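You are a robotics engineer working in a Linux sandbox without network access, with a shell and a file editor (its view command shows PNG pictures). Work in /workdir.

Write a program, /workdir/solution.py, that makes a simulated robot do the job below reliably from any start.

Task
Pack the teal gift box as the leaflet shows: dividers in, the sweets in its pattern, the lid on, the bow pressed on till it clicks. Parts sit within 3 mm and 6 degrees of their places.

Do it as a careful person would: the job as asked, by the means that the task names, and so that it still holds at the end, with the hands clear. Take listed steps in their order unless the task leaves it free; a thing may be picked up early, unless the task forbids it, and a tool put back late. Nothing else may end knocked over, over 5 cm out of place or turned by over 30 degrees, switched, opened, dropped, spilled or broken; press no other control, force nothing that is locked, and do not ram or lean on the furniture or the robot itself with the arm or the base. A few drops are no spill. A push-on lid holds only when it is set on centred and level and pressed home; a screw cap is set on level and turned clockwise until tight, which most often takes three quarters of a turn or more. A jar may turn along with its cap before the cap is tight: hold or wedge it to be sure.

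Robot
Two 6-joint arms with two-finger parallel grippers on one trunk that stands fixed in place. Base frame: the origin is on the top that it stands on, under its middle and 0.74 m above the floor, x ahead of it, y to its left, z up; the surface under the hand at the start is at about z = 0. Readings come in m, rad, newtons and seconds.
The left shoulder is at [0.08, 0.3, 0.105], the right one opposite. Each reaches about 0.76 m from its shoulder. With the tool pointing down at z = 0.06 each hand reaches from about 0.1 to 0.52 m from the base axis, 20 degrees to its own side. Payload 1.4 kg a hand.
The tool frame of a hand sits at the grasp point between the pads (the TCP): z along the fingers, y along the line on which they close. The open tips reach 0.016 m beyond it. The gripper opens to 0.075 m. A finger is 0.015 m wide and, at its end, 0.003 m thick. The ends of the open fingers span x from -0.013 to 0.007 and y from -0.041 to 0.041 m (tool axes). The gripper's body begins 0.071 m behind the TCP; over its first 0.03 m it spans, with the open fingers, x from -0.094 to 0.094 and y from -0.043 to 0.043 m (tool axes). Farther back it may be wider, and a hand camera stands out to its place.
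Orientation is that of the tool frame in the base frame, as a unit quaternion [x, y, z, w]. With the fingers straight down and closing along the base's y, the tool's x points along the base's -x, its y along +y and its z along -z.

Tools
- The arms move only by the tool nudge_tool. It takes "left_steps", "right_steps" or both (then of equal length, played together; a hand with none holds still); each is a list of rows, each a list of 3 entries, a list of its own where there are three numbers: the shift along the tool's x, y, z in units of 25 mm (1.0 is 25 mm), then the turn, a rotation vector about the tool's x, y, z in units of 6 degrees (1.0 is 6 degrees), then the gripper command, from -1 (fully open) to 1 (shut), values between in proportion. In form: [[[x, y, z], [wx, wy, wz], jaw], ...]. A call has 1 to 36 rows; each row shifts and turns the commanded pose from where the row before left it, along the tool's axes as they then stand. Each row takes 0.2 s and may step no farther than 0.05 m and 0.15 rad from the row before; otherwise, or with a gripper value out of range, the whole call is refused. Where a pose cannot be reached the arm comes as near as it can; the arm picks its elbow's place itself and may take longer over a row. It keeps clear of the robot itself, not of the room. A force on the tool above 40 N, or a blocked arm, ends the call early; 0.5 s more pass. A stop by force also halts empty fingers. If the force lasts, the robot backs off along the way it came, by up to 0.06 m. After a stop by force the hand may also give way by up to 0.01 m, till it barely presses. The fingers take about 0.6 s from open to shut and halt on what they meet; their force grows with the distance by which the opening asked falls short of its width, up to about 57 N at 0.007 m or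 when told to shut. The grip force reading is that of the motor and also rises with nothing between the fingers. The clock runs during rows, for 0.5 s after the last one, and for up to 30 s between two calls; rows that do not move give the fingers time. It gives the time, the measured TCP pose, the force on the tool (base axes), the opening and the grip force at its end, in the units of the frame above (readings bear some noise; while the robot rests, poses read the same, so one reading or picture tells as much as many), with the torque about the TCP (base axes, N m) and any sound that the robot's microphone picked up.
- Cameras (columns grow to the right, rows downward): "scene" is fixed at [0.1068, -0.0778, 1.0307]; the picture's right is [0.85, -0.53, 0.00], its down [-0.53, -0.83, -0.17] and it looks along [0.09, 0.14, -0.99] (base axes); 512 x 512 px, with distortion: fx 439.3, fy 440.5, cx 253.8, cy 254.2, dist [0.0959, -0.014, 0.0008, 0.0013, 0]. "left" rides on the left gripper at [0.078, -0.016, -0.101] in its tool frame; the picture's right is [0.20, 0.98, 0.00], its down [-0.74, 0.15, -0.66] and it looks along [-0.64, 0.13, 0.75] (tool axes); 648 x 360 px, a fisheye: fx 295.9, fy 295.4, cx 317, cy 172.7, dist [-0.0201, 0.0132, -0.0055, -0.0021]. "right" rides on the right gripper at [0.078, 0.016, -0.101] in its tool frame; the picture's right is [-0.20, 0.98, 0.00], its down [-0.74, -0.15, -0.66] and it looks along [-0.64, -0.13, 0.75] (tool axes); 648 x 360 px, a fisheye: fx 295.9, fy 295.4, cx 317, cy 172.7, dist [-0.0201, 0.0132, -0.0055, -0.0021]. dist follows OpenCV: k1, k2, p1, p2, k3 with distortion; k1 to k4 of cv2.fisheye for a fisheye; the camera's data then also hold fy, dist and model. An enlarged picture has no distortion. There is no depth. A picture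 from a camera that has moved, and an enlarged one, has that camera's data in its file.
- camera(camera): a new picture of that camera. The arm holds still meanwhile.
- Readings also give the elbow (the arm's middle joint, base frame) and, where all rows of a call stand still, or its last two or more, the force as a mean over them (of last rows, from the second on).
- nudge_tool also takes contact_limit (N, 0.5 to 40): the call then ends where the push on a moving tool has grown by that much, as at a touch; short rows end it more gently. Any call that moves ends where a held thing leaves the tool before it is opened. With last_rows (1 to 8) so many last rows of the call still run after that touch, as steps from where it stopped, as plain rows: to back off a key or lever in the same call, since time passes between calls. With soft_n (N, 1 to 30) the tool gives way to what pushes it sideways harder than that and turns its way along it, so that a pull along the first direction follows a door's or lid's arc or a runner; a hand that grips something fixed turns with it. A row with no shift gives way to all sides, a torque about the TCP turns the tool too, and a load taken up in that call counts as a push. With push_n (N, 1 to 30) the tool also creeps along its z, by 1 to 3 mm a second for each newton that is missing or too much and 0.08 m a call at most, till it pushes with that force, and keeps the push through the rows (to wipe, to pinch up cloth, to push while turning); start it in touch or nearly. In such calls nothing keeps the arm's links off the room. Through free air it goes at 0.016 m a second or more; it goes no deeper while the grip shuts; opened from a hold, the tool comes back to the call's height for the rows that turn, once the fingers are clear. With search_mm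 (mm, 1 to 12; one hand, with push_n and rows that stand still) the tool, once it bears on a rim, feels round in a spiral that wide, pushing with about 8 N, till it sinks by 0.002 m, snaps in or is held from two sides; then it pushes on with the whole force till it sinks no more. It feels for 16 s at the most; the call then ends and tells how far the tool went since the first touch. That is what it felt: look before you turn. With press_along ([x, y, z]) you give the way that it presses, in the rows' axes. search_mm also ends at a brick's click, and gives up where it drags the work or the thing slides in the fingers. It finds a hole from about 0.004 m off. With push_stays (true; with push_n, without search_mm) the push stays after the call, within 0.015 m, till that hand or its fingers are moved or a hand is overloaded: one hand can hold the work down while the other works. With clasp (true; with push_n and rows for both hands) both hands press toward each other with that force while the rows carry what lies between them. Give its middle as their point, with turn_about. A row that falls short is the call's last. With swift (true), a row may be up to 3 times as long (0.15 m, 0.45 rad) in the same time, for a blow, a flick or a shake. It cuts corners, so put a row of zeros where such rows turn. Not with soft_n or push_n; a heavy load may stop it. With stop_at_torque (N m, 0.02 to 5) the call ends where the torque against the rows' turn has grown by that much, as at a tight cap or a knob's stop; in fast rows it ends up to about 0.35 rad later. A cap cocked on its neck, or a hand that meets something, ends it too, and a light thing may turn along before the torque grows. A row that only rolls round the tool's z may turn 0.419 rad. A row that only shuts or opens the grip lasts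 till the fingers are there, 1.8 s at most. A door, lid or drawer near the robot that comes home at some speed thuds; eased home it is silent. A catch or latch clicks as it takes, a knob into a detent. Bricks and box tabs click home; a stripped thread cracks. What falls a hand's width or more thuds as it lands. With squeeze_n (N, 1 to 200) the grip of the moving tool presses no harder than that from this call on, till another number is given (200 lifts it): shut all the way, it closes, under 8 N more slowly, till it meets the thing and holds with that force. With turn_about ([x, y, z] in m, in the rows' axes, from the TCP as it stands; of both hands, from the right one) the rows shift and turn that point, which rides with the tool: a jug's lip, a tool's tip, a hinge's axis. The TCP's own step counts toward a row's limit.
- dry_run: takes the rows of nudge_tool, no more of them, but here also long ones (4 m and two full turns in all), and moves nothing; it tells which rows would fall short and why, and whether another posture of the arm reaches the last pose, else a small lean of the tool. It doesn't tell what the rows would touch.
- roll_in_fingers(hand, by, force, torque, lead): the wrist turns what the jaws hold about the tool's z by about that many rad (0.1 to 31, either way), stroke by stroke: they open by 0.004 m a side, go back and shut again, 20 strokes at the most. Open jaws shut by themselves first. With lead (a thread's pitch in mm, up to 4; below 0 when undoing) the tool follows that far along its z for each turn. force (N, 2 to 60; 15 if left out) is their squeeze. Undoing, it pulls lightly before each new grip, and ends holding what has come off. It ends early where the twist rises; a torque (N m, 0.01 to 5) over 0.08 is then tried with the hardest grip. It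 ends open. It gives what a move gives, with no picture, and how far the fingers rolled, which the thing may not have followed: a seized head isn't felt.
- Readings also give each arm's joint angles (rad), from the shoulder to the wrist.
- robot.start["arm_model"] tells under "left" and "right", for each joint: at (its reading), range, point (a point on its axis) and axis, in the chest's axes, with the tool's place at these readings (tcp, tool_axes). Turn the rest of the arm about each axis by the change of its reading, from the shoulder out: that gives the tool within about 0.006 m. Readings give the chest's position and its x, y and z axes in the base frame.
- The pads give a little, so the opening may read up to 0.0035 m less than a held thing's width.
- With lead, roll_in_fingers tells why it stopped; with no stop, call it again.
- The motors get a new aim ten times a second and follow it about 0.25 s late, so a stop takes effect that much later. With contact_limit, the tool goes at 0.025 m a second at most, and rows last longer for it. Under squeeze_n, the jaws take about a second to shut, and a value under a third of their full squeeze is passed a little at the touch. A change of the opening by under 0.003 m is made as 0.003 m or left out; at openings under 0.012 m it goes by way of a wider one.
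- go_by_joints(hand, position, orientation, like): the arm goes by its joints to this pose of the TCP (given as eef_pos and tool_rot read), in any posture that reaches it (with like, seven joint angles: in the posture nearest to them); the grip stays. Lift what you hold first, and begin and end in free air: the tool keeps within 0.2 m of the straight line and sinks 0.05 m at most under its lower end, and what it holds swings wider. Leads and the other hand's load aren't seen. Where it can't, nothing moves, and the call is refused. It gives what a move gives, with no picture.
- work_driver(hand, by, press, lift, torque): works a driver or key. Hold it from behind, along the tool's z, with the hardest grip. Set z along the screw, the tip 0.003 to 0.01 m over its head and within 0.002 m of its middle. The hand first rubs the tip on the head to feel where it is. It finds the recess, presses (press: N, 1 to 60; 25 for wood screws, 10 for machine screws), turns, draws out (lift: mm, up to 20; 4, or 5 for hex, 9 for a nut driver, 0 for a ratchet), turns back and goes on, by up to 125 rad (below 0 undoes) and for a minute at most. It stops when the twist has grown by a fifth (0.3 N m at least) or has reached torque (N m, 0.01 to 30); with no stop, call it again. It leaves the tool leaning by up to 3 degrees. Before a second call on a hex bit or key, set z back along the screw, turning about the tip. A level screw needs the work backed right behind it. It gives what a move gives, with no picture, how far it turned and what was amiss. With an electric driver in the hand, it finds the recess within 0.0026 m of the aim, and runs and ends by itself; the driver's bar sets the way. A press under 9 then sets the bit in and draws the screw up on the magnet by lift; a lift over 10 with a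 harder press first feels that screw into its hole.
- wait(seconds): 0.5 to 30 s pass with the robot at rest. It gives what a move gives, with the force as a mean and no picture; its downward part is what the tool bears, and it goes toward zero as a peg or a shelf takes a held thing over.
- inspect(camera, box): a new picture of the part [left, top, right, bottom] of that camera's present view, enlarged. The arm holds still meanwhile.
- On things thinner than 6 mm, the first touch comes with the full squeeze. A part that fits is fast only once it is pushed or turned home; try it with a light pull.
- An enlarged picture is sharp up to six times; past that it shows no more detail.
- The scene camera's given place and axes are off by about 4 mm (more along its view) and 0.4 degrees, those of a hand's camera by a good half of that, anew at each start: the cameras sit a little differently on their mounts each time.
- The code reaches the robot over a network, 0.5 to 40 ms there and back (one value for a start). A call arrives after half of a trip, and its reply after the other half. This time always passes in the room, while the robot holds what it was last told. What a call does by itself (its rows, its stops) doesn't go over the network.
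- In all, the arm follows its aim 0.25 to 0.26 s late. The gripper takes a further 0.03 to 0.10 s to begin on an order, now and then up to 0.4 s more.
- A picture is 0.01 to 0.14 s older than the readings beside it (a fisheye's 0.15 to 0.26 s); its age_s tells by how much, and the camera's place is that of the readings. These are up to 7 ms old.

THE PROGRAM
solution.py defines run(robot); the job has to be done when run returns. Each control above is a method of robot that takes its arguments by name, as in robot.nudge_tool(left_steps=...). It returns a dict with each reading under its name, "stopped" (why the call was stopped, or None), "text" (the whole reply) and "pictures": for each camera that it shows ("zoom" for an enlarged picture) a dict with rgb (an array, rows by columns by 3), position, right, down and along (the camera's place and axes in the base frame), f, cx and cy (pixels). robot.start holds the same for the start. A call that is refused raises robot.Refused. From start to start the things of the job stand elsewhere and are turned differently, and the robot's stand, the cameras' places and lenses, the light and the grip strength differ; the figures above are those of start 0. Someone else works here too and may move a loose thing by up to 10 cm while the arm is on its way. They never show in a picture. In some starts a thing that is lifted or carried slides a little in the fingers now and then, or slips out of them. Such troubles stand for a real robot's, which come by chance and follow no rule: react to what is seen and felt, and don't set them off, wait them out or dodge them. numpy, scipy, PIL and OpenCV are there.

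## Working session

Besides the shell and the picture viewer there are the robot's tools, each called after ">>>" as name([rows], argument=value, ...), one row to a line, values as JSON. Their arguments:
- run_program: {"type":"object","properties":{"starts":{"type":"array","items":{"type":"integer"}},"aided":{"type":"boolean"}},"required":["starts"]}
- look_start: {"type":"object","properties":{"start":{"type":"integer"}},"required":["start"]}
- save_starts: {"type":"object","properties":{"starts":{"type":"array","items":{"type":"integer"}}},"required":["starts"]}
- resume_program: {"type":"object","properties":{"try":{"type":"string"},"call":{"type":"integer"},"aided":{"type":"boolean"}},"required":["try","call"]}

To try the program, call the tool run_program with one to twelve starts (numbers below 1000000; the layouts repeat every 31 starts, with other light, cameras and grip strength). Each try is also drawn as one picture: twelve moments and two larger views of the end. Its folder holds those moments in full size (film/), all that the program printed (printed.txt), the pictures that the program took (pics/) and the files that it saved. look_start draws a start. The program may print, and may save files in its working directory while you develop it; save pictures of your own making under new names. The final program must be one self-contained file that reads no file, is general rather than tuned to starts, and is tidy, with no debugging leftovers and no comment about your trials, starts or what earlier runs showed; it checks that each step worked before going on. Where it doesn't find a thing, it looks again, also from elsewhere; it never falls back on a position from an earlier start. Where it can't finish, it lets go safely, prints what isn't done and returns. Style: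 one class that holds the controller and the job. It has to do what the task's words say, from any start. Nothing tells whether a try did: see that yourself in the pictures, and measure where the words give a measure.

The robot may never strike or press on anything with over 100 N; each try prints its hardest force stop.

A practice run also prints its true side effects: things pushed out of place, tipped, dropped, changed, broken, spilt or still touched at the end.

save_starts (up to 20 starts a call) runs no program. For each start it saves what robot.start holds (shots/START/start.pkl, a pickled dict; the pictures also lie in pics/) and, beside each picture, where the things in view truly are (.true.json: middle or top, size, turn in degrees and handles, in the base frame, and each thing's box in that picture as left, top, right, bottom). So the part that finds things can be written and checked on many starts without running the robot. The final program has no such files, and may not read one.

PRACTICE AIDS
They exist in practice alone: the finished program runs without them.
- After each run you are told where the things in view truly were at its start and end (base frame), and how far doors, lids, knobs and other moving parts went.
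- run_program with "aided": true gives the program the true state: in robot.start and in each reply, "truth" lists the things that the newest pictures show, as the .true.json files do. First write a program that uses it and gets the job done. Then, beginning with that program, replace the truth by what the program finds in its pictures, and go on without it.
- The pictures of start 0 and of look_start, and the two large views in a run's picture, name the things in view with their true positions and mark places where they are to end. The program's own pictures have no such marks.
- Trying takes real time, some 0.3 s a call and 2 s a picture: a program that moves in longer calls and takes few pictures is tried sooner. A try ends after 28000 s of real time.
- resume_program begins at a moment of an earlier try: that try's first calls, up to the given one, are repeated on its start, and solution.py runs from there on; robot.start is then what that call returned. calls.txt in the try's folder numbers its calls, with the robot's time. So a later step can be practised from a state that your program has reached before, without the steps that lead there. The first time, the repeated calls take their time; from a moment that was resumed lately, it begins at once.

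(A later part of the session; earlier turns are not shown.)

```bash
cd /workdir; cat src/a_geom.py src/b_fit.py
```

```text
"""Packs the gift box: dividers, sweets, lid and bow, guided by the hand cameras."""
import itertools
from types import SimpleNamespace

import cv2
import numpy as np
from scipy import ndimage, optimize
from scipy.spatial import ConvexHull
from scipy.spatial.transform import Rotation

MM = 0.001
DEG = np.pi / 180
UP = np.array([0.0, 0.0, 1.0])


# ---------------------------------------------------------------- poses

def pose(position=(0, 0, 0), turn=(0, 0, 0)):
    """A 4x4 pose from a position and a rotation vector or matrix."""
    T = np.eye(4)
    turn = np.array(turn, float)
    T[:3, :3] = turn if turn.ndim == 2 else cv2.Rodrigues(turn)[0]
    T[:3, 3] = position
    return T


def inv(T):
    return pose(-T[:3, :3].T @ T[:3, 3], T[:3, :3].T)


def apply(T, points):
    return np.asarray(points) @ T[:3, :3].T + T[:3, 3]


def rotvec(R):
    return Rotation.from_matrix(R[:3, :3]).as_rotvec()


def gap(A, B):
    """Shift and turn that lead from pose B to pose A, in their common frame."""
    return np.r_[A[:3, 3] - B[:3, 3], rotvec(A[:3, :3] @ B[:3, :3].T)]


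def moved(T, step):
    """The pose T shifted and turned about its own origin, along the outer frame's axes."""
    step = np.r_[step, np.zeros(6 - len(step))]
    return pose(T[:3, 3] + step[:3], pose(turn=step[3:])[:3, :3] @ T[:3, :3])


def raised(T, height):
    return moved(T, UP * height)


def flat(x, y, yaw=0.0, z=0.0):
    return pose((x, y, z), UP * yaw)


def yaw_of(T):
    return np.arctan2(T[1, 0], T[0, 0])


def wrap(angle, period=2 * np.pi):
    return (angle + period / 2) % period - period / 2


def norm(v):
    return np.linalg.norm(v, axis=-1)


def unit(v):
    return v / np.maximum(norm(v), 1e-12)[..., None]


# ---------------------------------------------------------------- cameras

def given_pose(picture):
    axes = np.column_stack([picture["right"], picture["down"], picture["along"]])
    return pose(picture["position"], Rotation.from_matrix(axes).as_matrix())


def lens_radius(picture, angle):
    """Distance from the picture's centre, in focal lengths, of a ray at this angle to the axis."""
    if picture.get("model") == "fisheye":
        k, a = picture["dist"], angle ** 2
        return angle * (1 + a * (k[0] + a * (k[1] + a * (k[2] + a * k[3]))))
    return np.tan(angle)


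def radial_warp(picture, xy):
    if picture.get("model") != "radial":
        return xy
    k1, k2, p1, p2, k3 = picture["dist"]
    x, y = xy[..., 0], xy[..., 1]
    r = np.minimum(x * x + y * y, 1.5)
    gain = 1 + r * (k1 + r * (k2 + r * k3))
    return np.stack([x * gain + 2 * p1 * x * y + p2 * (r + 2 * x * x),
                     y * gain + 2 * p2 * x * y + p1 * (r + 2 * y * y)], -1)


def project(picture, points):
    """Pixels of points given in the camera's frame."""
    points = np.asarray(points, float)
    angle = np.minimum(np.arctan2(norm(points[..., :2]), points[..., 2]), 1.4)
    xy = radial_warp(picture, unit(points[..., :2]) * lens_radius(picture, angle)[..., None])
    return xy * (picture["f"], picture.get("fy", picture["f"])) + (picture["cx"], picture["cy"])


def rays(picture, pixels):
    """Unit rays, in the camera's frame, through these pixels."""
    seen = np.asarray(pixels, float) - (picture["cx"], picture["cy"])
    seen = xy = seen / (picture["f"], picture.get("fy", picture["f"]))
    for _ in range(6 if picture.get("model") == "radial" else 0):
        xy = xy + seen - radial_warp(picture, xy)
    radius = norm(xy)
    angle = np.arctan(radius)
    for _ in range(5 if picture.get("model") == "fisheye" else 0):
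        angle = np.minimum(angle + radius - lens_radius(picture, angle), 1.4)
    return np.concatenate([unit(xy) * np.sin(angle)[..., None], np.cos(angle)[..., None]], -1)


def in_view(picture, pixels, margin=0):
    height, width = picture["rgb"].shape[:2]
    u, v = pixels[..., 0], pixels[..., 1]
    inside = (u >= margin) & (v >= margin) & (u <= width - 1 - margin) & (v <= height - 1 - margin)
    if picture.get("model") == "fisheye":
        inside &= np.hypot(u - picture["cx"], v - picture["cy"]) < 0.48 * width - margin
    return inside


def on_plane(picture, camera, pixels, height):
    """Where the rays through these pixels meet a level plane."""
    way = rays(picture, pixels) @ camera[:3, :3].T
    return camera[:3, 3] + way * ((height - camera[2, 3]) / np.minimum(way[..., 2], -1e-3))[..., None]


def sample(image, pixels):
    flat_pixels = np.asarray(pixels, np.float32).reshape(-1, 2)
    count = len(flat_pixels)
    grid = np.zeros((count // 1000 + 1, 1000, 2), np.float32)
    grid.reshape(-1, 2)[:count] = flat_pixels
    values = cv2.remap(image, grid, None, cv2.INTER_LINEAR, borderMode=cv2.BORDER_REPLICATE)
    return values.reshape((-1,) + image.shape[2:])[:count].reshape(pixels.shape[:-1] + image.shape[2:])


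# ---------------------------------------------------------------- solids

def solid(corners):
    """The convex hull of these corners: its planes, its edges and the two planes at each edge."""
    corners = np.array(corners, float)
    hull = ConvexHull(corners)
    edges, sides = [], []
    for face, neighbours in enumerate(hull.neighbors):
        for k, other in enumerate(neighbours):
            if other > face and hull.equations[face, :3] @ hull.equations[other, :3] < 0.99999:
                edges.append(corners[np.delete(hull.simplices[face], k)])
                sides.append(hull.equations[[face, other]])
    planes = hull.equations[np.unique(hull.equations.round(6), axis=0, return_index=True)[1]]
    return {"corners": corners[hull.vertices], "planes": planes,
            "edges": np.array(edges), "sides": np.array(sides)}


def placed(T, solids):
    back = inv(T)
    return [{"corners": apply(T, s["corners"]), "planes": s["planes"] @ back,
             "edges": apply(T, s["edges"]), "sides": s["sides"] @ back} for s in solids]


def first_hit(solids, origin, ways):
    """How far each ray goes till it meets one of the solids (infinite where it meets none)."""
    best = np.full(len(ways), np.inf)
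    for s in solids:
        slope = ways @ s["planes"][:, :3].T
        reach = -(s["planes"] @ np.r_[origin, 1]) / np.where(np.abs(slope) < 1e-12, 1e-12, slope)
        enter = np.where(slope < 0, reach, -np.inf).max(1)
        leave = np.where(slope < 0, np.inf, reach).min(1)
        best = np.where((enter < leave) & (enter > 0), np.minimum(best, enter), best)
    return best


def outline(picture, T, solids, blockers=(), spacing=4.0, clear=3.0):
    """Visible outline of solids at pose T in the camera's frame; blockers are in that frame too.

    Returns points in the solids' frame and the outward normals in the picture.
    """
    eye = inv(T)[:3, 3]
    edges = []
    for s in solids:
        facing = s["sides"] @ np.r_[eye, 1] > 0
        edges.append(s["edges"][facing[:, 0] != facing[:, 1]])
    edges = np.concatenate(edges)
    length = norm(np.diff(project(picture, apply(T, edges)), axis=1)[:, 0])
    counts = np.clip(np.round(length / spacing), 1, 400).astype(int)
    index = np.repeat(np.arange(len(edges)), counts)
    share = (np.arange(len(index)) - np.repeat(np.cumsum(counts) - counts, counts) + 0.5) / counts[index]
    way = edges[index, 1] - edges[index, 0]
    points = edges[index, 0] + way * share[:, None]
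    pixels = project(picture, apply(T, points))
    keep = in_view(picture, pixels, 4)
    points, pixels, way = points[keep], pixels[keep], way[keep]
    normals = unit(project(picture, apply(T, points + 1e-4 * unit(way))) - pixels)[:, ::-1] * (1, -1)

    def covered(offset):
        return np.isfinite(first_hit(solids, eye, rays(picture, pixels + offset * normals) @ T[:3, :3]))

    ahead, behind = covered(0.15), covered(-0.15)
    normals[ahead] *= -1
    keep = (ahead != behind) & ~covered(clear)
    depth = norm(points - eye)
    for offset in (-clear, 0, clear):
        keep &= first_hit(blockers, np.zeros(3), rays(picture, pixels + offset * normals)) > depth
    return points[keep], normals[keep]


# ---------------------------------------------------------------- fitting outlines

def tint(picture, name):
    """A map that is above zero where the picture has this colour."""
    maps = picture.setdefault("maps", {})
    if name not in maps:
        rgb = picture["rgb"].astype(np.float32)
        red, green, blue = np.moveaxis(cv2.GaussianBlur(rgb, (0, 0), 0.7), 2, 0)
        if name == "rgb":
            maps[name] = rgb
        elif name == "teal":
            maps[name] = (0.6 * green + 0.4 * blue - red) / (green + red + 12) - 0.13
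        elif name == "gold":
            maps[name] = np.minimum((green - blue) / (green + blue + 20) - 0.27,
                                    (green - 0.62 * red) / (red + 12))
        elif name == "red":
            maps[name] = (red - green) / (red + green + 12) - 0.4
        elif name == "dark":
            maps[name] = -np.log(red + green + 10)
        elif name == "rough":
            shade = np.log(red + green + blue + 60)
            grain = np.abs(shade - cv2.GaussianBlur(shade, (0, 0), 1.5))
            maps[name] = 0.25 * np.log(cv2.GaussianBlur(grain, (0, 0), 1.5) + 0.006)
    return maps[name]


def find_edges(picture, colour, pixels, normals, reach):
    """Per point, the offset along its normal at which the colour ends (nan where it does not)."""
    steps = np.arange(-reach - 2, reach + 2.1, 0.5)
    spots = pixels[:, None] + normals[:, None] * steps[:, None]
    along = normals[:, ::-1] * (1, -1)
    if colour == "rough":
        return find_borders(picture, pixels, normals, reach)
    profile = sample(tint(picture, colour), spots)
    drop = profile[:, :-7] - profile[:, 7:]
    middle = steps[3:-4] + 0.25
    if colour == "dark":
        ends = (drop > 0.2) & (drop >= 0.6 * drop.max(1, keepdims=True))
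        ends &= drop >= ndimage.maximum_filter1d(drop, 5, axis=1)
    else:
        ends = (drop > 0.1) & (profile[:, 3:-4] > 0) & (profile[:, 4:-3] <= 0)
    offset = middle[np.where(ends, np.abs(middle), 1e6).argmin(1)]
    window = np.arange(-2.5, 2.6, 0.5)
    for _ in range(2):
        spots = pixels[:, None] + normals[:, None] * (offset[:, None] + window)[..., None]
        rgb = sum(sample(tint(picture, "rgb"), spots + k * along[:, None]) for k in (-1, 0, 1))
        inside, outside = rgb[:, :2].mean(1), rgb[:, -2:].mean(1)
        contrast = inside - outside
        if colour != "dark":
            grey = unit(outside + 1)
            contrast = contrast - 0.8 * grey * (contrast * grey).sum(1, keepdims=True)
        share = ((rgb - outside[:, None]) * contrast[:, None]).sum(2)
        share /= np.maximum(((inside - outside) * contrast).sum(1), 1)[:, None]
        offset = offset + np.clip(0.5 * np.clip(share, -0.1, 1.1).sum(1) - 2.75, -1.5, 1.5)
    good = ends.any(1) & in_view(picture, pixels + normals * offset[:, None], 3)
    return np.where(good, offset, np.nan)


def find_borders(picture, pixels, normals, reach):
    """Like find_edges for a thing of any colour: the nearest sharp step with a smooth outside."""
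    steps = np.arange(-reach - 1.5, reach + 8.1, 0.5)
    spots = pixels[:, None] + normals[:, None] * steps[:, None]
    along = normals[:, None, ::-1] * (1, -1)
    shade = np.log(sum(sample(tint(picture, "rgb"), spots + k * along) for k in (-1, 0, 1)) + 60)
    slope = norm(shade[:, 4:] - shade[:, :-4])
    peak = slope[:, 1:-13]
    outside = np.max([slope[:, 7 + k:slope.shape[1] - 7 + k] for k in range(8)], axis=0)
    ends = (peak > 0.07) & (peak >= slope[:, :-14]) & (peak > slope[:, 2:-12]) & (outside < 0.4 * peak)
    bend = np.minimum(slope[:, :-14] - 2 * peak + slope[:, 2:-12], -1e-6)
    middle = steps[3:-15] + np.where(ends, 0.25 * (slope[:, :-14] - slope[:, 2:-12]) / bend, 0)
    best = np.where(ends, np.abs(middle), 1e6).argmin(1)
    return np.where(ends.any(1), middle[np.arange(len(best)), best], np.nan)


def adjoint(T):
    """Maps a small step given in the inner frame of T to the same step in its outer frame."""
    R = T[:3, :3]
    return np.block([[R, np.cross(T[:3, 3], R.T).T], [np.zeros((3, 3)), R]])


def spread(shift, turn):
    """Covariance of a pose from its deviations in mm and degrees (one or three of each)."""
    return np.diag(np.r_[np.ones(3) * shift * MM, np.ones(3) * turn * DEG] ** 2)


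def step_of(T):
    return np.r_[T[:3, 3], rotvec(T)]


def stepped(T, step):
    return T @ pose(step[:3], step[3:])


def pixel_slopes(picture, T, points, normals):
    """How far each point moves along its normal for each small step of the pose T."""
    base = project(picture, apply(T, points))
    moves = [project(picture, apply(stepped(T, 1e-5 * e), points)) - base for e in np.eye(6)]
    return np.stack([(m * normals).sum(1) for m in moves], 1) / 1e-5


def fit_outline(pictures, solids, colour, guess, covariance, blockers=(), reaches=(8, 5, 3, 2), search=True):
    """Pose of solids in the frame of a camera, from the edges of their colour in its pictures.

    The reaches are in pixels of the first picture, which is the widest.
    """
    T = search_outline(pictures[0], solids, colour, guess, covariance, blockers) if search else guess
    prior = np.linalg.inv(covariance)
    information, share, count = np.zeros((6, 6)), 0.0, 0
    for reach in reaches:
        found, expected = [], 0
        for picture in pictures:
            zoom = picture["f"] / pictures[0]["f"]
            points, normals = outline(picture, T, solids, blockers, 4.0 * zoom ** 0.5)
            if len(points) < 3:
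                continue
            pixels = project(picture, apply(T, points))
            offset = find_edges(picture, colour, pixels, normals, reach * zoom)
            good = np.isfinite(offset)
            expected += len(points)
            aims = pixels[good] + normals[good] * offset[good, None]
            found.append((picture, points[good], normals[good], aims, zoom ** 0.5))
        if sum(len(f[1]) for f in found) < 6:
            return {"pose": guess, "share": 0.0, "count": 0, "information": np.zeros((6, 6))}
        for scale in np.array([0.6, 0.4, 0.25, 0.2]) * reach:
            slopes = np.concatenate([pixel_slopes(p, T, x, n) / z for p, x, n, _, z in found])
            miss = np.concatenate([((a - project(p, apply(T, x))) * n).sum(1) / z for p, x, n, a, z in found])
            weight = 1 / (1 + (miss / scale) ** 2) ** 2 / (0.6 + 0.5 * scale) ** 2
            information = slopes.T @ (slopes * weight[:, None])
            pull = slopes.T @ (weight * miss) - prior @ step_of(inv(guess) @ T)
            T = stepped(T, np.linalg.solve(information + prior, pull))
        count = int((np.abs(miss) < 1.0).sum())
        share = count / expected
    return {"pose": T, "share": share, "count": count, "information": information, "miss": miss}


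def search_outline(picture, solids, colour, guess, covariance, blockers=(), tries=3000):
    """The pose, among those that the covariance allows, whose outline suits the picture best."""
    random = np.random.default_rng(1)
    shade = tint(picture, colour)
    if colour not in ("dark", "rough"):
        shade = np.clip(shade, -0.1, 0.1) * 2
    root, centre, T = np.linalg.cholesky(covariance), np.zeros(6), guess
    for width, blur in ((1.0, 2.0), (0.5, 1.5), (0.25, 1.0), (0.1, 0.7)):
        points, normals = outline(picture, T, solids, blockers, 6.0)
        if len(points) < 6:
            break
        keep = random.permutation(len(points))[:120]
        points, normals = points[keep], normals[keep]
        base = project(picture, apply(T, points))
        slopes = np.stack([project(picture, apply(stepped(T, 1e-5 * e), points)) - base for e in np.eye(6)])
        draws = random.normal(size=(tries, 6)) * width * random.uniform(0.3, 1.3, (tries, 1))
        draws[0] = 0
        pixels = base + np.tensordot(draws @ root.T, slopes / 1e-5, 1)
        soft = cv2.GaussianBlur(shade, (0, 0), blur)
        drop = sample(soft, pixels - 1.5 * blur * normals) - sample(soft, pixels + 1.5 * blur * normals)
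        score = (np.clip(drop, -0.1, 0.3) * in_view(picture, pixels)).mean(1)
        centre = centre + draws[np.argmax(score - 0.001 * ((draws + centre) ** 2).sum(1))]
        T = stepped(guess, root @ centre)
    return T
```

```bash
cd /workdir; cat src/c_kin.py src/d_parts.py src/e_find.py
```

```text
# ---------------------------------------------------------------- arm kinematics

JOINTS = [0, 1, 3, 4, 5, 6]


def make_chain(model, chest):
    """The six moving joints of an arm in the base frame."""
    axes = Rotation.from_matrix(np.array(model["tool_axes"]).T).as_matrix()
    return {"at": np.array(model["at"])[JOINTS], "range": np.array(model["range"])[JOINTS],
            "points": apply(chest, np.array(model["point"])[JOINTS]),
            "axes": unit(np.array(model["axis"])[JOINTS]) @ chest[:3, :3].T,
            "tool": chest @ pose(model["tcp"], axes)}


def forward(chain, angles):
    """The tool's pose, and each joint's point and axis, at these joint angles."""
    R, shift = np.eye(3), np.zeros(3)
    points, axes = np.empty((6, 3)), np.empty((6, 3))
    for k, turn in enumerate(chain["axes"] * (angles - chain["at"])[:, None]):
        points[k], axes[k] = R @ chain["points"][k] + shift, R @ chain["axes"][k]
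        R = R @ cv2.Rodrigues(turn)[0]
        shift = points[k] - R @ chain["points"][k]
    return pose(shift, R) @ chain["tool"], points, axes


def jacobian(T, points, axes):
    return np.vstack([np.cross(axes, T[:3, 3] - points).T, axes.T])


def solve_angles(chain, goal, angles=None):
    """Joint angles that put the tool at the goal, or None where it is too far off."""
    if angles is None:
        way, known = goal[:2, 3] - chain["points"][0, :2], chain["tool"][:2, 3] - chain["points"][0, :2]
        swing = wrap(np.arctan2(way[1], way[0]) - np.arctan2(known[1], known[0]))
        angles = np.array([chain["at"][0] + swing * chain["axes"][0, 2], 0.2, 1.7, 1.1, np.pi / 2, 0.0])
        angles[5] = gap(goal, forward(chain, angles)[0])[3:] @ forward(chain, angles)[2][5]
    for _ in range(25):
        T, points, axes = forward(chain, angles)
        error = gap(goal, T)
        if norm(error) < 2e-5:
            return np.r_[angles[:5], wrap(angles[5])]
        J = jacobian(T, points, axes)
        step = np.linalg.solve(J.T @ J + 1e-6 * np.eye(6), J.T @ error)
        angles = angles + step * min(1.0, 0.6 / np.abs(step).max())
    return None


def joint_room(chain, angles):
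    """How far the joint nearest to a limit is from it; a nearly straight elbow counts as one."""
    if angles is None:
        return -1.0
    room = np.minimum(angles - chain["range"][:, 0], chain["range"][:, 1] - angles)
    return min(room.min(), 0.5 * (angles[2] - 0.45))


def pointing_down(position, yaw, lean=0.0):
    """A tool that points down with its camera looking toward yaw, leant so the tips point that way."""
    return pose(position, UP * yaw) @ pose(turn=(0, np.pi - lean, 0))


# ---------------------------------------------------------------- the parts and the hand

def slab(*levels):
    """A solid through level rectangles, each given as half length, half width and height in mm."""
    return solid([(i * a * MM, j * b * MM, z * MM) for a, b, z in levels for i in (-1, 1) for j in (-1, 1)])


def lathe(levels, sides=20):
    """A round solid through level circles, each given as radius and height in mm."""
    turns = np.arange(sides) * 2 * np.pi / sides
    return solid([(r * MM * np.cos(a), r * MM * np.sin(a), z * MM) for r, z in levels for a in turns])


def upright(profile, thickness):
    """A plate that stands on the x axis, from the corners (x, z) of its face in mm."""
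    return solid([(x * MM, side * thickness / 2 * MM, z * MM) for x, z in profile for side in (-1, 1)])


def divider_shape(half, notches, notched_up):
    """A divider, with its origin in the middle of its lower edge."""
    cuts = [-half] + [x + side * 1.9 for x in notches for side in (-1, 1)] + [half]
    pieces = [[(-half + 1.2, 0), (half - 1.2, 0), (half, 1.2), (half, 9), (-half, 9), (-half, 1.2)]]
    for a, b in zip(cuts[::2], cuts[1::2]):
        bevels = [(1.2, 16.8) if abs(x) == half else (1.7, 15.0) for x in (a, b)]
        pieces.append([(a, 8), (b, 8), (b, bevels[1][1]), (b - bevels[1][0], 18),
                       (a + bevels[0][0], 18), (a, bevels[0][1])])
    return [upright([(x, z if notched_up else 18 - z) for x, z in piece], 3.0) for piece in pieces]


def finger_shapes(opening, margin=0.0):
    """Both fingers in the tool frame, grown by a margin in mm."""
    levels = [(15.8 + margin, -5.5, 0.0, 2.85), (-12, -25, 0.25, 7.55), (-38, -47, 2.3, 18.4)]
    if margin:
        levels.append((-50, -57, 3.2, 23.0))
    return [solid([(x * MM, side * (opening / 2 + y * MM), z * MM) for z, back, inner, outer in pair
                   for x in (6.3 + margin, back - margin) for y in (inner - margin, outer + margin)])
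            for pair in zip(levels, levels[1:]) for side in (-1, 1)]


PALM = placed(pose((-0.023, 0, 0)), [slab((37, 90, -42), (37, 90, -70)), slab((37, 50, -70), (37, 50, -200))])
BOX = [slab((101, 77.5, 0), (101.5, 78, 0.5), (101.5, 78, 4), (101, 77.5, 4.5)),
       slab((96.5, 73.1, 1), (96.5, 73.1, 23.6), (95, 71.55, 26))]
DIVIDERS = {"long": divider_shape(92.0, (-47, 0, 47), True), "short": divider_shape(68.5, (-23.5, 23.5), False)}
SWEET = [lathe([(14.5 * np.cos(a), 14.9 + 14.6 * np.sin(a)) for a in np.radians([-20, 0, 18, 36, 54, 70, 85])]),
         lathe([(11.7, 0.2), (16.2, 12.4)])]


# ---------------------------------------------------------------- finding things anywhere on the table

TABLE = (np.array([-0.05, -0.65]), np.array([0.62, 0.70]))


def top_view(picture, camera, height, cell, bounds=TABLE):
    """The picture laid flat on a level plane: rows run along y, columns along x."""
    xs, ys = (np.arange(low, high, cell) for low, high in zip(*bounds))
    points = np.stack(np.broadcast_arrays(xs[None], ys[:, None], height), -1)
    local = apply(inv(camera), points)
    pixels = project(picture, local).astype(np.float32)
    seen = in_view(picture, pixels, 2) & (local[..., 2] > 0.3 * norm(local))
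    rgb = cv2.remap(picture["rgb"], pixels, None, cv2.INTER_LINEAR, borderMode=cv2.BORDER_REPLICATE)
    return {"rgb": rgb, "seen": seen, "points": points, "cell": cell}


def stencil(view, yaw, half_length, half_width, size):
    """A square mask that shows a rectangle of this size in mm, turned by yaw."""
    steps = np.arange(-size, size + 1) * view["cell"] / MM
    x, y = np.meshgrid(steps, steps)
    along, across = x * np.cos(yaw) + y * np.sin(yaw), y * np.cos(yaw) - x * np.sin(yaw)
    inside = np.minimum(half_length - np.abs(along), half_width - np.abs(across))
    return np.clip(inside * MM / view["cell"] + 0.5, 0, 1).astype(np.float32)


def find_box(picture, camera):
    """The pose at which the box's rim best suits the teal in the picture, and how well."""
    view = top_view(picture, camera, 0.015, 3 * MM)
    teal = ((tint(view, "teal") > 0) & view["seen"]).astype(np.float32)
    best = (0.0, None)
    for yaw in np.arange(0, np.pi, 3 * DEG):
        inner, outer, around = (stencil(view, yaw, 99 + k, 75.5 + k, 50) for k in (-10, 0, 12))
        rim, ring = outer - inner, around - outer
        score = cv2.filter2D(teal, -1, rim / rim.sum() - ring / ring.sum(), borderType=cv2.BORDER_CONSTANT)
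        spot = np.unravel_index(score.argmax(), score.shape)
        if score[spot] > best[0]:
            best = (score[spot], flat(*view["points"][spot][:2], yaw))
    return best
```

```bash
cd /workdir; cat src/f_robot.py
```

```text
# ---------------------------------------------------------------- the controller and the job

HANDS = ("left", "right")
FULL_OPENING = 0.075
DEAD_BAND = np.array([6.5, 10.3, 7.5, 7.5, 6.3, 6.3]) * 1e-3
DITHER = np.array([9, 12, -11, 7.5, 5, 9]) * 1e-3
TRAVEL_HEIGHT = 0.095
SLOTS = {"left": slice(0, 30), "right": slice(30, 60), "scene": slice(60, 66),
         "box": slice(66, 72), "part": slice(72, 78)}
ARM_ERRORS = np.array([[0.03, 0.02, 0.02, 0.03, 0.03, 0.035],
                       [0.0, 0.03, 0.03, 0.15, 0.15, 0.15],
                       [0.001, 0.001, 0.0015, 0.006, 0.006, 0.0],
                       [0.0012, 0.0012, 0.0012, 0.007, 0.007, 0.005],
                       [0.002, 0.002, 0.002, 0.005, 0.005, 0.005]])
OFFSET, SAG, BASE, LOCAL, MOUNT = range(5)


class GiftBoxPacker:
    """Moves the arms, keeps track of where things truly are, and packs the box.

    The arms are not where they read. One Kalman filter therefore estimates each arm's errors
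    (joint offsets, sag, its base, a rest that holds near the last look only, its camera's mount)
    together with the scene camera, the box and the part that is being worked on.
    """

    def __init__(self, robot):
        self.robot, self.reading = robot, robot.start
        chest = pose(self.reading["chest position"], np.array(self.reading["chest axes"]).T)
        self.arms = {}
        for hand in HANDS:
            self.arms[hand] = arm = SimpleNamespace(
                chain=make_chain(self.reading["arm_model"][hand], chest), jaw=-1.0,
                mount=inv(self.read_pose(hand)) @ given_pose(self.reading["pictures"][hand]))
            self.rebase(hand)
            arm.looked_from = arm.aim
        self.state = np.zeros(78)
        self.covariance = np.diag(np.r_[np.tile(ARM_ERRORS.ravel(), 2), np.zeros(18)] ** 2)
        self.anchors = {}
        self.assume("scene", given_pose(self.reading["pictures"]["scene"]), spread((4, 4, 8), 0.4))
        self.assume("box", np.eye(4), spread(1, 1))
        self.assume("part", np.eye(4), spread(1, 1))
        self.holder, self.part_shape = None, ()

    # ------------------------------------------------------------ where things are

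    def read_pose(self, hand):
        turn = Rotation.from_quat(self.reading[hand + "_tool_rot"]).as_matrix()
        return pose(self.reading[hand + "_eef_pos"], turn)

    def read_angles(self, hand):
        coarse = np.array(self.reading[hand + "_joint angles"])[JOINTS]
        fine = solve_angles(self.arms[hand].chain, self.read_pose(hand), coarse)
        return coarse if fine is None else fine

    def opening(self, hand):
        return self.reading[hand + "_opening"]

    def kinship(self, hand, angles):
        """How much of the error that the last look found still holds at these joint angles."""
        return np.exp(-(norm(angles - self.arms[hand].looked_from) / 0.9) ** 2)

    def tool(self, hand, angles=None, state=None):
        """The true pose of the tool at these joint readings (the present ones if left out)."""
        chain = self.arms[hand].chain
        angles = self.read_angles(hand) if angles is None else angles
        errors = (self.state if state is None else state)[SLOTS[hand]].reshape(5, 6)
        T, points, axes = forward(chain, angles)
        lever = -np.cross(axes, apply(T, (-0.03, 0, -0.08)) - points)[:, 2]
        T = forward(chain, angles + errors[OFFSET] + errors[SAG] * lever)[0]
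        foot = pose(chain["points"][0])
        return moved(stepped(foot, errors[BASE]) @ inv(foot) @ T, errors[LOCAL] * self.kinship(hand, angles))

    def mount(self, hand, state=None):
        return stepped(self.arms[hand].mount, (self.state if state is None else state)[SLOTS[hand]][24:])

    def estimate(self, slot, state=None):
        """The pose of the scene camera, the box or the part; a held part's is in its tool's frame."""
        return stepped(self.anchors[slot], (self.state if state is None else state)[SLOTS[slot]])

    def camera(self, name, angles=None, state=None):
        if name == "scene":
            return self.estimate("scene", state)
        return self.tool(name, angles, state) @ self.mount(name, state)

    def assume(self, slot, T, covariance):
        """Starts the estimate of a pose anew."""
        index = SLOTS[slot]
        self.anchors[slot], self.state[index] = T, 0
        self.covariance[index], self.covariance[:, index] = 0, 0
        self.covariance[index, index] = covariance

    def doubt(self, slot, covariance):
        self.covariance[SLOTS[slot], SLOTS[slot]] += covariance

    def angles_for(self, hand, goal):
        """Joint readings at which the tool is truly at the goal, or None if that is out of reach."""
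        chain = self.arms[hand].chain
        angles = solve_angles(chain, goal)
        for _ in range(3):
            if joint_room(chain, angles) < -0.15:
                return None
            aim = forward(chain, angles)[0] @ inv(self.tool(hand, angles)) @ goal
            angles = solve_angles(chain, aim, angles)
        return angles if joint_room(chain, angles) > 0.025 else None

    # ------------------------------------------------------------ looking

    def picture(self, name, box=None):
        reply = self.robot.camera(camera=name) if box is None else self.robot.inspect(camera=name, box=box)
        picture = dict(reply["pictures"][name if box is None else "zoom"])
        picture["cx"], picture["cy"] = picture["cx"] - 0.5, picture["cy"] - 0.5
        if name in HANDS:
            self.carry_errors_over(name)
        return picture

    def enlarged(self, name, point, radius):
        """An enlarged picture of what lies within this radius of a point in the base frame."""
        lens = self.robot.start["pictures"][name]
        size = np.array(lens["rgb"].shape[1::-1])
        local = apply(inv(self.camera(name)), point)
        half = int(np.clip(lens["f"] * radius / norm(local), size[0] / 12, size[1] / 2))
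        middle = np.clip(project(lens, local), half, size - half).astype(int)
        return self.picture(name, np.r_[middle - half, middle + half].tolist())

    def carry_errors_over(self, hand):
        """Lets the local part of an arm's error fade with the way gone since its last look."""
        angles = self.read_angles(hand)
        if np.array_equal(angles, self.arms[hand].looked_from):
            return
        kept = self.kinship(hand, angles)
        index = slice(SLOTS[hand].start + 18, SLOTS[hand].start + 24)
        self.state[index] *= kept
        self.covariance[index] *= kept
        self.covariance[:, index] *= kept
        self.covariance[index, index] += (1 - kept ** 2) * np.diag(ARM_ERRORS[LOCAL] ** 2) + spread(0.6, 0.15)
        self.arms[hand].looked_from = angles

    def blockers(self, name, part=False):
        """What hides the view of a hand's camera, in that camera's frame."""
        if name == "scene":
            return []
        solids = finger_shapes(self.opening(name), 1.5) + PALM
        if part and self.holder == name:
            solids = solids + placed(self.estimate("part"), self.part_shape)
        return placed(inv(self.mount(name)), solids)

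    def measure(self, seen, pictures, solids, colour, blockers, least=0.55, floor=(0.15, 0.1)):
        """Fits solids whose pose in the camera is seen(state), and takes a good fit into the filter.

        The floor is the part of the fit's error, in mm and degrees, that no count of edges removes.
        """
        guess = seen(self.state)
        slopes = np.column_stack([step_of(inv(guess) @ seen(self.state + 1e-5 * e))
                                  for e in np.eye(len(self.state))]) / 1e-5
        prior = slopes @ self.covariance @ slopes.T + spread(0.01, 0.005)
        fit = fit_outline(pictures, solids, colour, guess, 2 * prior, blockers)
        self.note("fit", fit=fit, guess=guess, prior=prior, colour=colour, pictures=pictures, solids=solids, blockers=blockers)  #dev
        if fit["share"] < least or fit["count"] < 15:
            return False
        noise = np.linalg.inv(fit["information"] + 1e-6 * np.linalg.inv(prior)) + spread(*floor)
        innovation = step_of(inv(guess) @ fit["pose"])
        innovation += np.linalg.inv(fit["information"] + 1e-6 * np.linalg.inv(prior)) @ np.linalg.solve(2 * prior, innovation)
        weights = np.linalg.inv(prior + noise)
        if innovation @ weights @ innovation > 60:
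            self.note("surprise", value=innovation @ weights @ innovation)  #dev
            return False
        target = stepped(guess, prior @ weights @ innovation)
        for _ in range(2):
            miss = step_of(inv(seen(self.state)) @ target)
            self.state += self.covariance @ slopes.T @ np.linalg.solve(prior, miss)
        self.covariance -= self.covariance @ slopes.T @ weights @ slopes @ self.covariance
        return True

    def sight(self, name, pictures, slot, solids, colour, **options):
        """Measures the box or the part in pictures that this camera has just taken."""
        angles = self.read_angles(name) if name in HANDS else None

        def seen(state):
            if slot == "part" and self.holder == name:
                return inv(self.mount(name, state)) @ self.estimate(slot, state)
            return inv(self.camera(name, angles, state)) @ self.estimate(slot, state)

        return self.measure(seen, pictures, solids, colour, self.blockers(name, slot != "part"), **options)

    def sight_fingers(self, hand, picture):
        """Finds how the camera sits on its hand from the outline of the fingers."""
        return self.measure(lambda state: inv(self.mount(hand, state)), [picture],
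                            finger_shapes(self.opening(hand)), "dark",
                            placed(inv(self.mount(hand)), PALM), least=0.4)

    # ------------------------------------------------------------ moving

    def rebase(self, hand):
        """Takes the present reading for the commanded pose."""
        arm = self.arms[hand]
        arm.aim = self.read_angles(hand)
        arm.command = forward(arm.chain, arm.aim)[0]

    def play(self, paths, **options):
        """Plays joint paths, given by hand, as rows; tells whether they ran to their end."""
        rows = {hand: self.rows_for(hand, path) for hand, path in paths.items()}
        count = max(len(steps) for steps in rows.values())
        for hand, steps in rows.items():
            steps += [[[0, 0, 0], [0, 0, 0], self.arms[hand].jaw]] * (count - len(steps))
        for first in range(0, count, 36):
            self.reading = self.robot.nudge_tool(
                **{hand + "_steps": steps[first:first + 36] for hand, steps in rows.items()}, **options)
            if self.reading["stopped"] or "out of reach" in self.reading["text"]:
                self.note("stopped", text=self.reading["text"][:400])  #dev
                for hand in paths:
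                    self.rebase(hand)
                return False
        return True

    def rows_for(self, hand, path):
        arm, rows = self.arms[hand], []
        for angles in path:
            step = gap(forward(arm.chain, angles)[0], arm.command)
            parts = int(max(norm(step[:3]) / 0.04, norm(step[3:]) / 0.125, np.abs(angles - arm.aim).max() / 0.25)) + 1
            for between in np.linspace(arm.aim, angles, parts + 1)[1:]:
                T = forward(arm.chain, between)[0]
                step = step_of(inv(arm.command) @ T)
                rows.append([(step[:3] / 0.025).tolist(), (step[3:] / (6 * DEG)).tolist(), arm.jaw])
                arm.command = T
            arm.aim = angles
        return rows

    def sweep(self, hand, start, end, pace):
        """A joint path that swings the tool about the arm's foot and keeps what it holds level."""
        chain = self.arms[hand].chain
        A, B = forward(chain, start)[0], forward(chain, end)[0]
        foot, swing = chain["points"][0], (end[0] - start[0]) * chain["axes"][0, 2]
        turn = swing + (end[5] - start[5]) * chain["axes"][5, 2]
        turn += wrap(yaw_of(B @ inv(A)) - turn)
        tip = rotvec(inv(A) @ pose(turn=-turn * UP) @ B)
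        reach = apply(pose(turn=-swing * UP), B[:3, 3] - foot) + foot - A[:3, 3]
        length = norm(reach) + abs(swing) * norm(B[:2, 3] - foot[:2])
        count = int(max(length / pace, (abs(turn) + norm(tip)) / 0.09)) + 2
        path = [start]
        for share in 0.5 - 0.5 * np.cos(np.linspace(0, np.pi, count + 1)[1:]) ** 1:
            position = apply(pose(foot, share * swing * UP), A[:3, 3] + share * reach - foot)
            goal = pose(position, (pose(turn=share * turn * UP) @ A @ pose(turn=share * tip))[:3, :3])
            angles = solve_angles(chain, goal, path[-1])
            path.append(angles if joint_room(chain, angles) > 0.02 else start + share * (end - start))
        return path[1:-1] + [end]

    def line(self, hand, start, end, pace):
        """A straight path, commanded ahead by each joint's friction so that it stays straight."""
        chain = self.arms[hand].chain
        A, B = forward(chain, start)[0], forward(chain, end)[0]
        step = gap(B, A)
        path, last = [], start
        for share in np.linspace(0, 1, int(norm(step[:3]) / pace) + 2)[1:]:
            angles = solve_angles(chain, moved(A, share * step), last)
            last = start + share * (end - start) if angles is None else angles
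            lead = DEAD_BAND * np.clip(2 * (last - start) / DEAD_BAND, -1, 1)
            path.append(np.clip(last + lead, chain["range"][:, 0] + 0.01, chain["range"][:, 1] - 0.01))
        return path + [path[-1], end]

    def overhead(self, hand, T, height):
        """Joint angles for this pose lifted to a height, drawn toward the arm's foot if need be."""
        inward = unit(np.r_[self.arms[hand].chain["points"][0, :2] - T[:2, 3], 0])
        for pull in np.arange(0, 0.2, 0.01):
            angles = self.angles_for(hand, moved(T, UP * max(0, height - T[2, 3]) + pull * inward))
            if angles is not None:
                return angles
        return self.arms[hand].aim

    def route(self, hand, goal, height=TRAVEL_HEIGHT):
        """The joint path to a goal, by way of a clear height unless it is close by."""
        start, end = self.arms[hand].aim, self.angles_for(hand, goal)
        if end is None:
            return None
        here = self.tool(hand, start)
        step = gap(goal, here)
        stops = [start, end]
        if norm(step[:2]) > 0.025 or norm(step[3:]) > 0.3:
            stops[1:1] = [self.overhead(hand, T, height) for T in (here, goal)]
        return [angles for a, b in zip(stops, stops[1:]) if np.abs(a - b).max() > 1e-3
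                for angles in self.sweep(hand, a, b, 0.024)] + [end]

    def go(self, hand, goal, height=TRAVEL_HEIGHT):
        """Moves to a goal and shakes the joints, ever less, so that they rest free of friction."""
        path = self.route(hand, goal, height)
        if path is None:
            return False
        end = path.pop()
        shakes = [end + DITHER * size * (-1) ** k for k, size in enumerate(np.linspace(2.1, 0.7, 7))]
        done = self.play({hand: path + shakes + [end]})
        self.rebase(hand)
        return done

    def glide(self, hand, goal, pace=0.006, **options):
        """Moves in a straight line, as into or out of a tight place."""
        end = self.angles_for(hand, goal)
        return end is not None and self.play({hand: self.line(hand, self.arms[hand].aim, end, pace)}, **options)

    def set_jaw(self, hand, opening):
        self.arms[hand].jaw = float(np.clip(1 - 2 * opening / FULL_OPENING, -1, 1))

    def grip(self, hand, opening, **options):
        self.set_jaw(hand, opening)
        self.play({hand: [self.arms[hand].aim] * 2}, **options)

    def facing(self, hand, point):
        """The yaw from the arm's foot toward a point."""
        way = point[:2] - self.arms[hand].chain["points"][0, :2]
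        return np.arctan2(way[1], way[0])

    def park(self, *hands):
        """Swings these arms out to the side, clear of the work and of the scene camera's view."""
        paths = {}
        for hand in hands:
            foot = self.arms[hand].chain["points"][0]
            yaw = np.sign(foot[1]) * 95 * DEG
            goal = pointing_down((foot[0] + 0.2 * np.cos(yaw), foot[1] + 0.2 * np.sin(yaw), 0.11), yaw)
            if norm(gap(goal, self.tool(hand))[:3]) > 0.03:
                paths[hand] = self.route(hand, goal, 0.11)
        if paths:
            self.play(paths)
```

```bash
cd /workdir; cat src/g_job.py; echo ------; cat dev.py; echo ------; cat off.py; echo -----; cat build.py; echo -----; cat e6.py; echo ----; cat lay.py; echo ---; cat mont.py
```

```text
    # ------------------------------------------------------------ getting one's bearings

    def view_pose(self, hand, point, roll, height=0.09):
        """A pose within reach from which the hand's camera sees a point, or None."""
        facing = self.facing(hand, point)
        for back in np.arange(0, 0.3, 0.02):
            for lean in (0, 12 * DEG, 24 * DEG):
                yaw = facing + roll * max(0, 1 - back / 0.12)
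                spot = point[:2] - back * np.array([np.cos(facing), np.sin(facing)])
                goal = pointing_down(np.r_[spot, height], yaw, lean)
                if self.angles_for(hand, goal) is not None:
                    return goal
        return None

    def survey_box(self):
        """Finds the box with the scene camera."""
        picture = self.picture("scene")
        score, T = find_box(picture, self.camera("scene"))
        self.note("box", score=score, T=T)  #dev
        if score < 0.35:
            return False
        self.assume("box", T, spread((12, 12, 0.7), (0.1, 0.1, 3)))
        return self.sight("scene", [self.enlarged("scene", T[:3, 3], 0.16)], "box", BOX, "teal", least=0.4)

    def wide_pictures(self, hand):
        return [self.picture(hand), self.picture(hand, [144, 0, 504, 360])]

    def calibrate(self, hand):
        """Learns an arm's errors from its fingers and from views of the box."""
        for roll, opening in ((0, FULL_OPENING), (-75 * DEG, 0.03), (75 * DEG, 0.055)):
            self.set_jaw(hand, opening)
            self.go(hand, self.view_pose(hand, self.estimate("box")[:3, 3], roll))
            pictures = self.wide_pictures(hand)
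            self.sight_fingers(hand, pictures[1])
            self.sight(hand, pictures, "box", BOX, "teal")
        self.park(hand)
------


import pickle,time,traceback
np.set_printoptions(precision=1,suppress=True,linewidth=200)
class Rec:
    def __init__(s,robot):
        s._r=robot;s.start=robot.start;s.Refused=robot.Refused;s.calls=[];s.truth={};s._keep('start',{},robot.start)
    def _keep(s,name,k,r):
        d={a:b for a,b in r.items() if a!='pictures'}
        for c,p in r.get('pictures',{}).items(): p['id']='%03d_%s'%(len(s.calls),c)
        d['pictures']={c:{a:b for a,b in p.items() if a!='rgb'} for c,p in r.get('pictures',{}).items()}
        s.calls.append((name,k,d));s.last=r
    def __getattr__(s,name):
        f=getattr(s._r,name)
        def g(**k):
            r=f(**k);s._keep(name,k,r);return r
        return g
NOTES=[];LOG=[]
def _note(self,tag,**k):
    n=len(self.robot.calls)-1;line=''
    if 'pictures' in k: k['pictures']=[p['id'] for p in k['pictures']]
    if tag=='fit':
        f=k['fit'];d=step_of(inv(k['guess'])@f['pose']);f.pop('miss',None)
        line='%s %s share %.2f n %d d %s %s sd %s'%(k['colour'],k['pictures'][0],f['share'],f['count'],d[:3]*1e3,d[3:]/DEG,np.sqrt(np.diag(k['prior']))[:3]*1e3)
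        k['solids']=[s['corners'].astype(np.float32) for s in k['solids']];k['blockers']=[s['corners'].astype(np.float32) for s in k['blockers']]
    else: line=' '.join('%s=%s'%(a,('%s %s'%(b[:3,3]*1e3,rotvec(b)/DEG) if getattr(b,'shape',0)==(4,4) else round(float(b),3) if isinstance(b,(float,np.floating)) else b)) for a,b in k.items())
    k['box']=self.estimate('box') if 'box' in self.anchors else None
    NOTES.append((n,tag,k));LOG.append('%d t%.0f %s %s'%(n,self.reading['t'],tag,line))
GiftBoxPacker.note=_note
def run(robot):
    rec=Rec(robot);t=time.time();p=None
    try:
        p=GiftBoxPacker(rec);(experiment if 'experiment' in globals() else GiftBoxPacker.pack)(p)
    except Exception: print(traceback.format_exc()[-900:]);LOG.append(traceback.format_exc())
    if not getattr(robot,'replay',0):
        pickle.dump((rec.calls,NOTES,p and p.state),open('log.pkl','wb'));open('log.txt','w').write('\n'.join(LOG)+'\n')
    print('real %.0f s cpu %.0f'%(time.time()-t,time.process_time()))
    return p
------
import pickle,cv2,sys,json,glob,numpy as np
from mont import *
exec(open('/workdir/solution.py').read())
class Fake:
    replay=1
    class Refused(Exception): pass
    def __init__(s,start): s.start=start
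def packer(i): return GiftBoxPacker(Rec(Fake(pickle.load(open(f'/workdir/shots/{i}/start.pkl','rb')))))
def load(run): return pickle.load(open(f'/workdir/runs/{run}/log.pkl','rb'))
def pic(run,calls,id,shift=True):
    n,c=id.split('_');p=dict(calls[int(n)][2]['pictures'][c]);p['rgb']=cv2.imread(f'/workdir/runs/{run}/pics/{id}.png')[...,::-1].copy()
    if shift: p['cx']-=.5;p['cy']-=.5
    return p
def overlay(p,T,solids,blockers=(),im=None,col=(0,0,255),s=1):
    if im is None: im=cv2.resize(bright(p['rgb'][...,::-1]),None,fx=s,fy=s,interpolation=cv2.INTER_CUBIC)
    P,N=outline(p,T,solids,blockers)
    for u in project(p,apply(T,P)): cv2.circle(im,tuple(np.round(((u+.5)*s-.5)*16).astype(int).tolist()),14,col,-1,cv2.LINE_AA,4)
    return im
def showfits(run,ns,name='a',cols=3,size=640,which=-1):
    calls,notes,_=load(run);ims={}
    for n,tag,k in notes:
        if tag=='fit' and n in ns:
            id=k['pictures'][which];p=pic(run,calls,id);S=[solid(c) for c in k['solids']];B=[solid(c) for c in k['blockers']]
            im=overlay(p,k['guess'],S,B,ims.get(id),(255,80,0));ims[id]=overlay(p,k['fit']['pose'],S,B,im)
    for id,im in ims.items(): cv2.putText(im,id,(5,20),0,.7,(255,255,255),2)
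    mont(list(ims.values()),name,cols,size)
def showpics(run,ns,name='a',cols=3,size=640):
    ims=[]
    for n in ns:
        for f in glob.glob(f'/workdir/runs/{run}/pics/{n:03d}_*.png'):
            im=bright(cv2.imread(f));cv2.putText(im,f.split('/')[-1],(5,20),0,.7,(255,255,255),2);ims.append(im)
    mont(ims,name,cols,size)
-----
import sys,glob
src=''.join(open(f).read() for f in sorted(glob.glob('/workdir/src/*.py')))
if sys.argv[1:]==['final']:
    src=''.join(l for l in src.splitlines(True) if '#dev' not in l)
else:
    src+=open('/workdir/dev.py').read()+''.join(open(f).read() for f in sys.argv[1:])
compile(src,'solution.py','exec');open('/workdir/solution.py','w').write(src);print(len(src.splitlines()),'lines')
-----
def experiment(p):
    p.park('left','right')
    p.survey_box()
    for x in(.14,.42):
        for y in(-.33,0.03,.39): p.enlarged('scene',np.array([x,y,0]),.2)
    for h in HANDS:
        p.calibrate(h);p.note('state',s=p.state[SLOTS[h]].reshape(5,6)*1e3,b=p.estimate('box'))
----
import json,pickle,numpy as np,cv2
def things(i):
    T={}
    for c in ['scene','left','right']:
        for t in json.load(open(f'shots/{i}/pics/000_{c}.true.json'))['things']:
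            T[(t['name'],tuple(t['centre']))]=t
    return list(T.values())
def sweets(i):
    S=[np.array(t['centre'][:2]) for t in things(i) if 'sweet' in t['name']]
    return np.array(S+[S[6]+S[8]-S[4],S[7]+S[8]-S[4]])
def cells(i):
    b=things(i)[0]; a=np.radians(b['yaw']); u=np.array([np.cos(a),np.sin(a)]); v=np.array([-u[1],u[0]])
    return np.array([np.array(b['centre'][:2])+0.047*(c-1.5)*u+0.047*(r-1)*v for r in range(3) for c in range(4)])
---
import sys,cv2,pickle,numpy as np,glob
def mont(ims,name,cols=3,size=640):
    def fit(i):
        s=size/max(i.shape[:2]); i=cv2.resize(i,None,fx=s,fy=s,interpolation=cv2.INTER_AREA if s<1 else cv2.INTER_CUBIC)
        o=np.zeros((size,size,3),np.uint8); o[:i.shape[0],:i.shape[1]]=i[:size,:size]; return o
    ims=[fit(i) for i in ims]
    while len(ims)%cols: ims.append(np.zeros_like(ims[0]))
    cv2.imwrite(f'/workdir/v/{name}.jpg',np.vstack([np.hstack(ims[k:k+cols]) for k in range(0,len(ims),cols)]),[1,92])
def bright(i,g=0.7): return (255*(i/255.)**g).astype(np.uint8)
```

```bash
cd /workdir; cat runs/010_start31/printed.txt; echo; ls -la runs/010_start31 runs/009_start2 runs/008_start2 | head -60; head -5 runs/010_start31/calls.txt; cat runs/009_start2/printed.txt | head -20
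```

```text
real 73 s cpu 3

runs/008_start2:
total 852
drwxr-xr-x  4 agent agent   4096 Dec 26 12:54 .
drwxr-xr-x 18 agent agent   4096 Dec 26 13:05 ..
-rw-r--r--  1 agent agent     19 Jan  1  1970 calls.txt
drwxr-xr-x  2 agent agent   4096 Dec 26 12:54 film
-rw-r--r--  1 agent agent 825678 Jan  1  1970 film.png
drwxr-xr-x  2 agent agent   4096 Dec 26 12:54 pics
-rw-r--r--  1 agent agent    892 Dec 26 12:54 printed.txt
-rw-r--r--  1 agent agent  20366 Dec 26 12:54 solution.py

runs/009_start2:
total 1084
drwxr-xr-x  4 agent agent    4096 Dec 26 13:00 .
drwxr-xr-x 18 agent agent    4096 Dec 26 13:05 ..
-rw-r--r--  1 agent agent    2564 Jan  1  1970 calls.txt
drwxr-xr-x  2 agent agent    4096 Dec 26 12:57 film
-rw-r--r--  1 agent agent 1059479 Jan  1  1970 film.png
drwxr-xr-x  2 agent agent    4096 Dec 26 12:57 pics
-rw-r--r--  1 agent agent    7888 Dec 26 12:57 printed.txt
-rw-r--r--  1 agent agent   20381 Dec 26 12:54 solution.py

runs/010_start31:
total 1212
drwxr-xr-x  4 agent agent    4096 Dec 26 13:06 .
drwxr-xr-x 18 agent agent    4096 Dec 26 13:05 ..
-rw-r--r--  1 agent agent     629 Jan  1  1970 calls.txt
drwxr-xr-x  2 agent agent    4096 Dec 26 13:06 film
-rw-r--r--  1 agent agent 1169901 Jan  1  1970 film.png
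drwxr-xr-x  2 agent agent    4096 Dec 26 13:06 pics
-rw-r--r--  1 agent agent      16 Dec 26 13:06 printed.txt
-rw-r--r--  1 agent agent   44123 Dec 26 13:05 solution.py
1 5.0 s nudge_tool
2 5.0 s camera
3 5.4 s inspect
4 5.5 s inspect
5 5.6 s inspect
[  1.0   0.1   1.9   1.2   1.6   0.1]
go dt5.0 q-cmd [ -8.2  10.4  -9.0   7.0  -5.2  -4.7] mm [  1.5   0.2  -0.2] F [3.1, -2.9, 1.2]
fast3 dt3.1 q-cmd [ -1.4   1.6   3.8  -2.9   0.5  -3.3] mm [  0.2   0.7  -1.3] F [-0.9, -0.1, -0.9]
fast3 dt3.1 q-cmd [ -2.0   1.5   5.0  -3.9   1.2  -0.7] mm [  0.4   0.8  -1.6] F [0.2, 1.1, -1.7]
fast3 dt3.6 q-cmd [ -4.0   0.3   4.8  -4.6  -1.8  -3.7] mm [  0.6   0.7  -1.2] F [-0.9, 0.6, -0.5]
fast3 dt3.3 q-cmd [ -0.6  -1.1   3.5  -2.0  -0.0  -3.0] mm [ -0.0   0.6  -0.5] F [-0.9, 1.1, -1.3]
fast3 dt3.2 q-cmd [ -3.2  -4.5  10.0  -3.7  -1.9  -1.9] mm [ -0.5   1.9  -1.2] F [-1.6, 1.7, -0.9]
fast2 dt3.1 q-cmd [  0.6  -0.9   5.5  -3.8  -0.7   2.6] mm [ -0.6   0.3  -1.1] F [-0.6, -0.6, -0.4]
fast2 dt3.2 q-cmd [ -3.1   0.4   1.9  -3.9   2.3  -0.4] mm [  1.2   0.3  -0.7] F [0.5, -0.1, -0.9]
fast2 dt3.3 q-cmd [ -2.4   1.7   3.0  -1.5  -0.4  -1.5] mm [  0.2   0.8  -1.1] F [-1.0, 0.4, -0.7]
fast2 dt3.2 q-cmd [  2.5  -0.0   2.1  -4.9   0.0  -0.5] mm [ -0.2  -0.8  -0.6] F [1.6, -2.2, 0.4]
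fast2 dt3.1 q-cmd [  0.9   2.2   1.8  -0.1   1.5   0.6] mm [ -0.3   0.4  -0.9] F [-1.0, 1.7, -2.6]
slow dt3.6 q-cmd [ -1.5  -2.2   5.9  -2.4  -0.3  -0.7] mm [ -0.3   1.1  -0.8] F [0.0, -0.3, 0.4]
slow dt3.7 q-cmd [ -1.8  -1.6   7.3  -7.1  -0.4   0.0] mm [  0.1   0.6  -1.4] F [-0.7, 0.5, 0.4]
slow dt3.6 q-cmd [ -2.5  -1.5   5.7  -2.4  -0.7   1.3] mm [ -0.2   1.1  -0.9] F [-0.6, -0.4, 0.2]
slow dt3.5 q-cmd [  0.6  -0.1   5.5  -6.8  -0.3   0.2] mm [ -0.1  -0.2  -1.4] F [-0.2, 1.4, 0.2]
slow dt3.6 q-cmd [ -1.4   0.5   4.5  -2.6  -1.6  -2.3] mm [ -0.2   0.7  -1.1] F [-1.1, 0.4, -1.1]
short dt2.1 q-cmd [ -3.4  -0.0   4.5  -0.1  -3.8  -1.8] mm [ -0.5   1.2  -0.9] F [-1.9, 1.0, -0.9]
short dt2.1 q-cmd [ -0.1   0.2   5.8  -3.5   0.5   2.9] mm [ -0.4   0.6  -1.5] F [0.7, -0.1, -0.9]
short dt2.2 q-cmd [  1.6   2.8   1.8  -2.5   3.3   1.6] mm [  0.1   0.0  -1.1] F [1.8, -3.3, 1.3]
```

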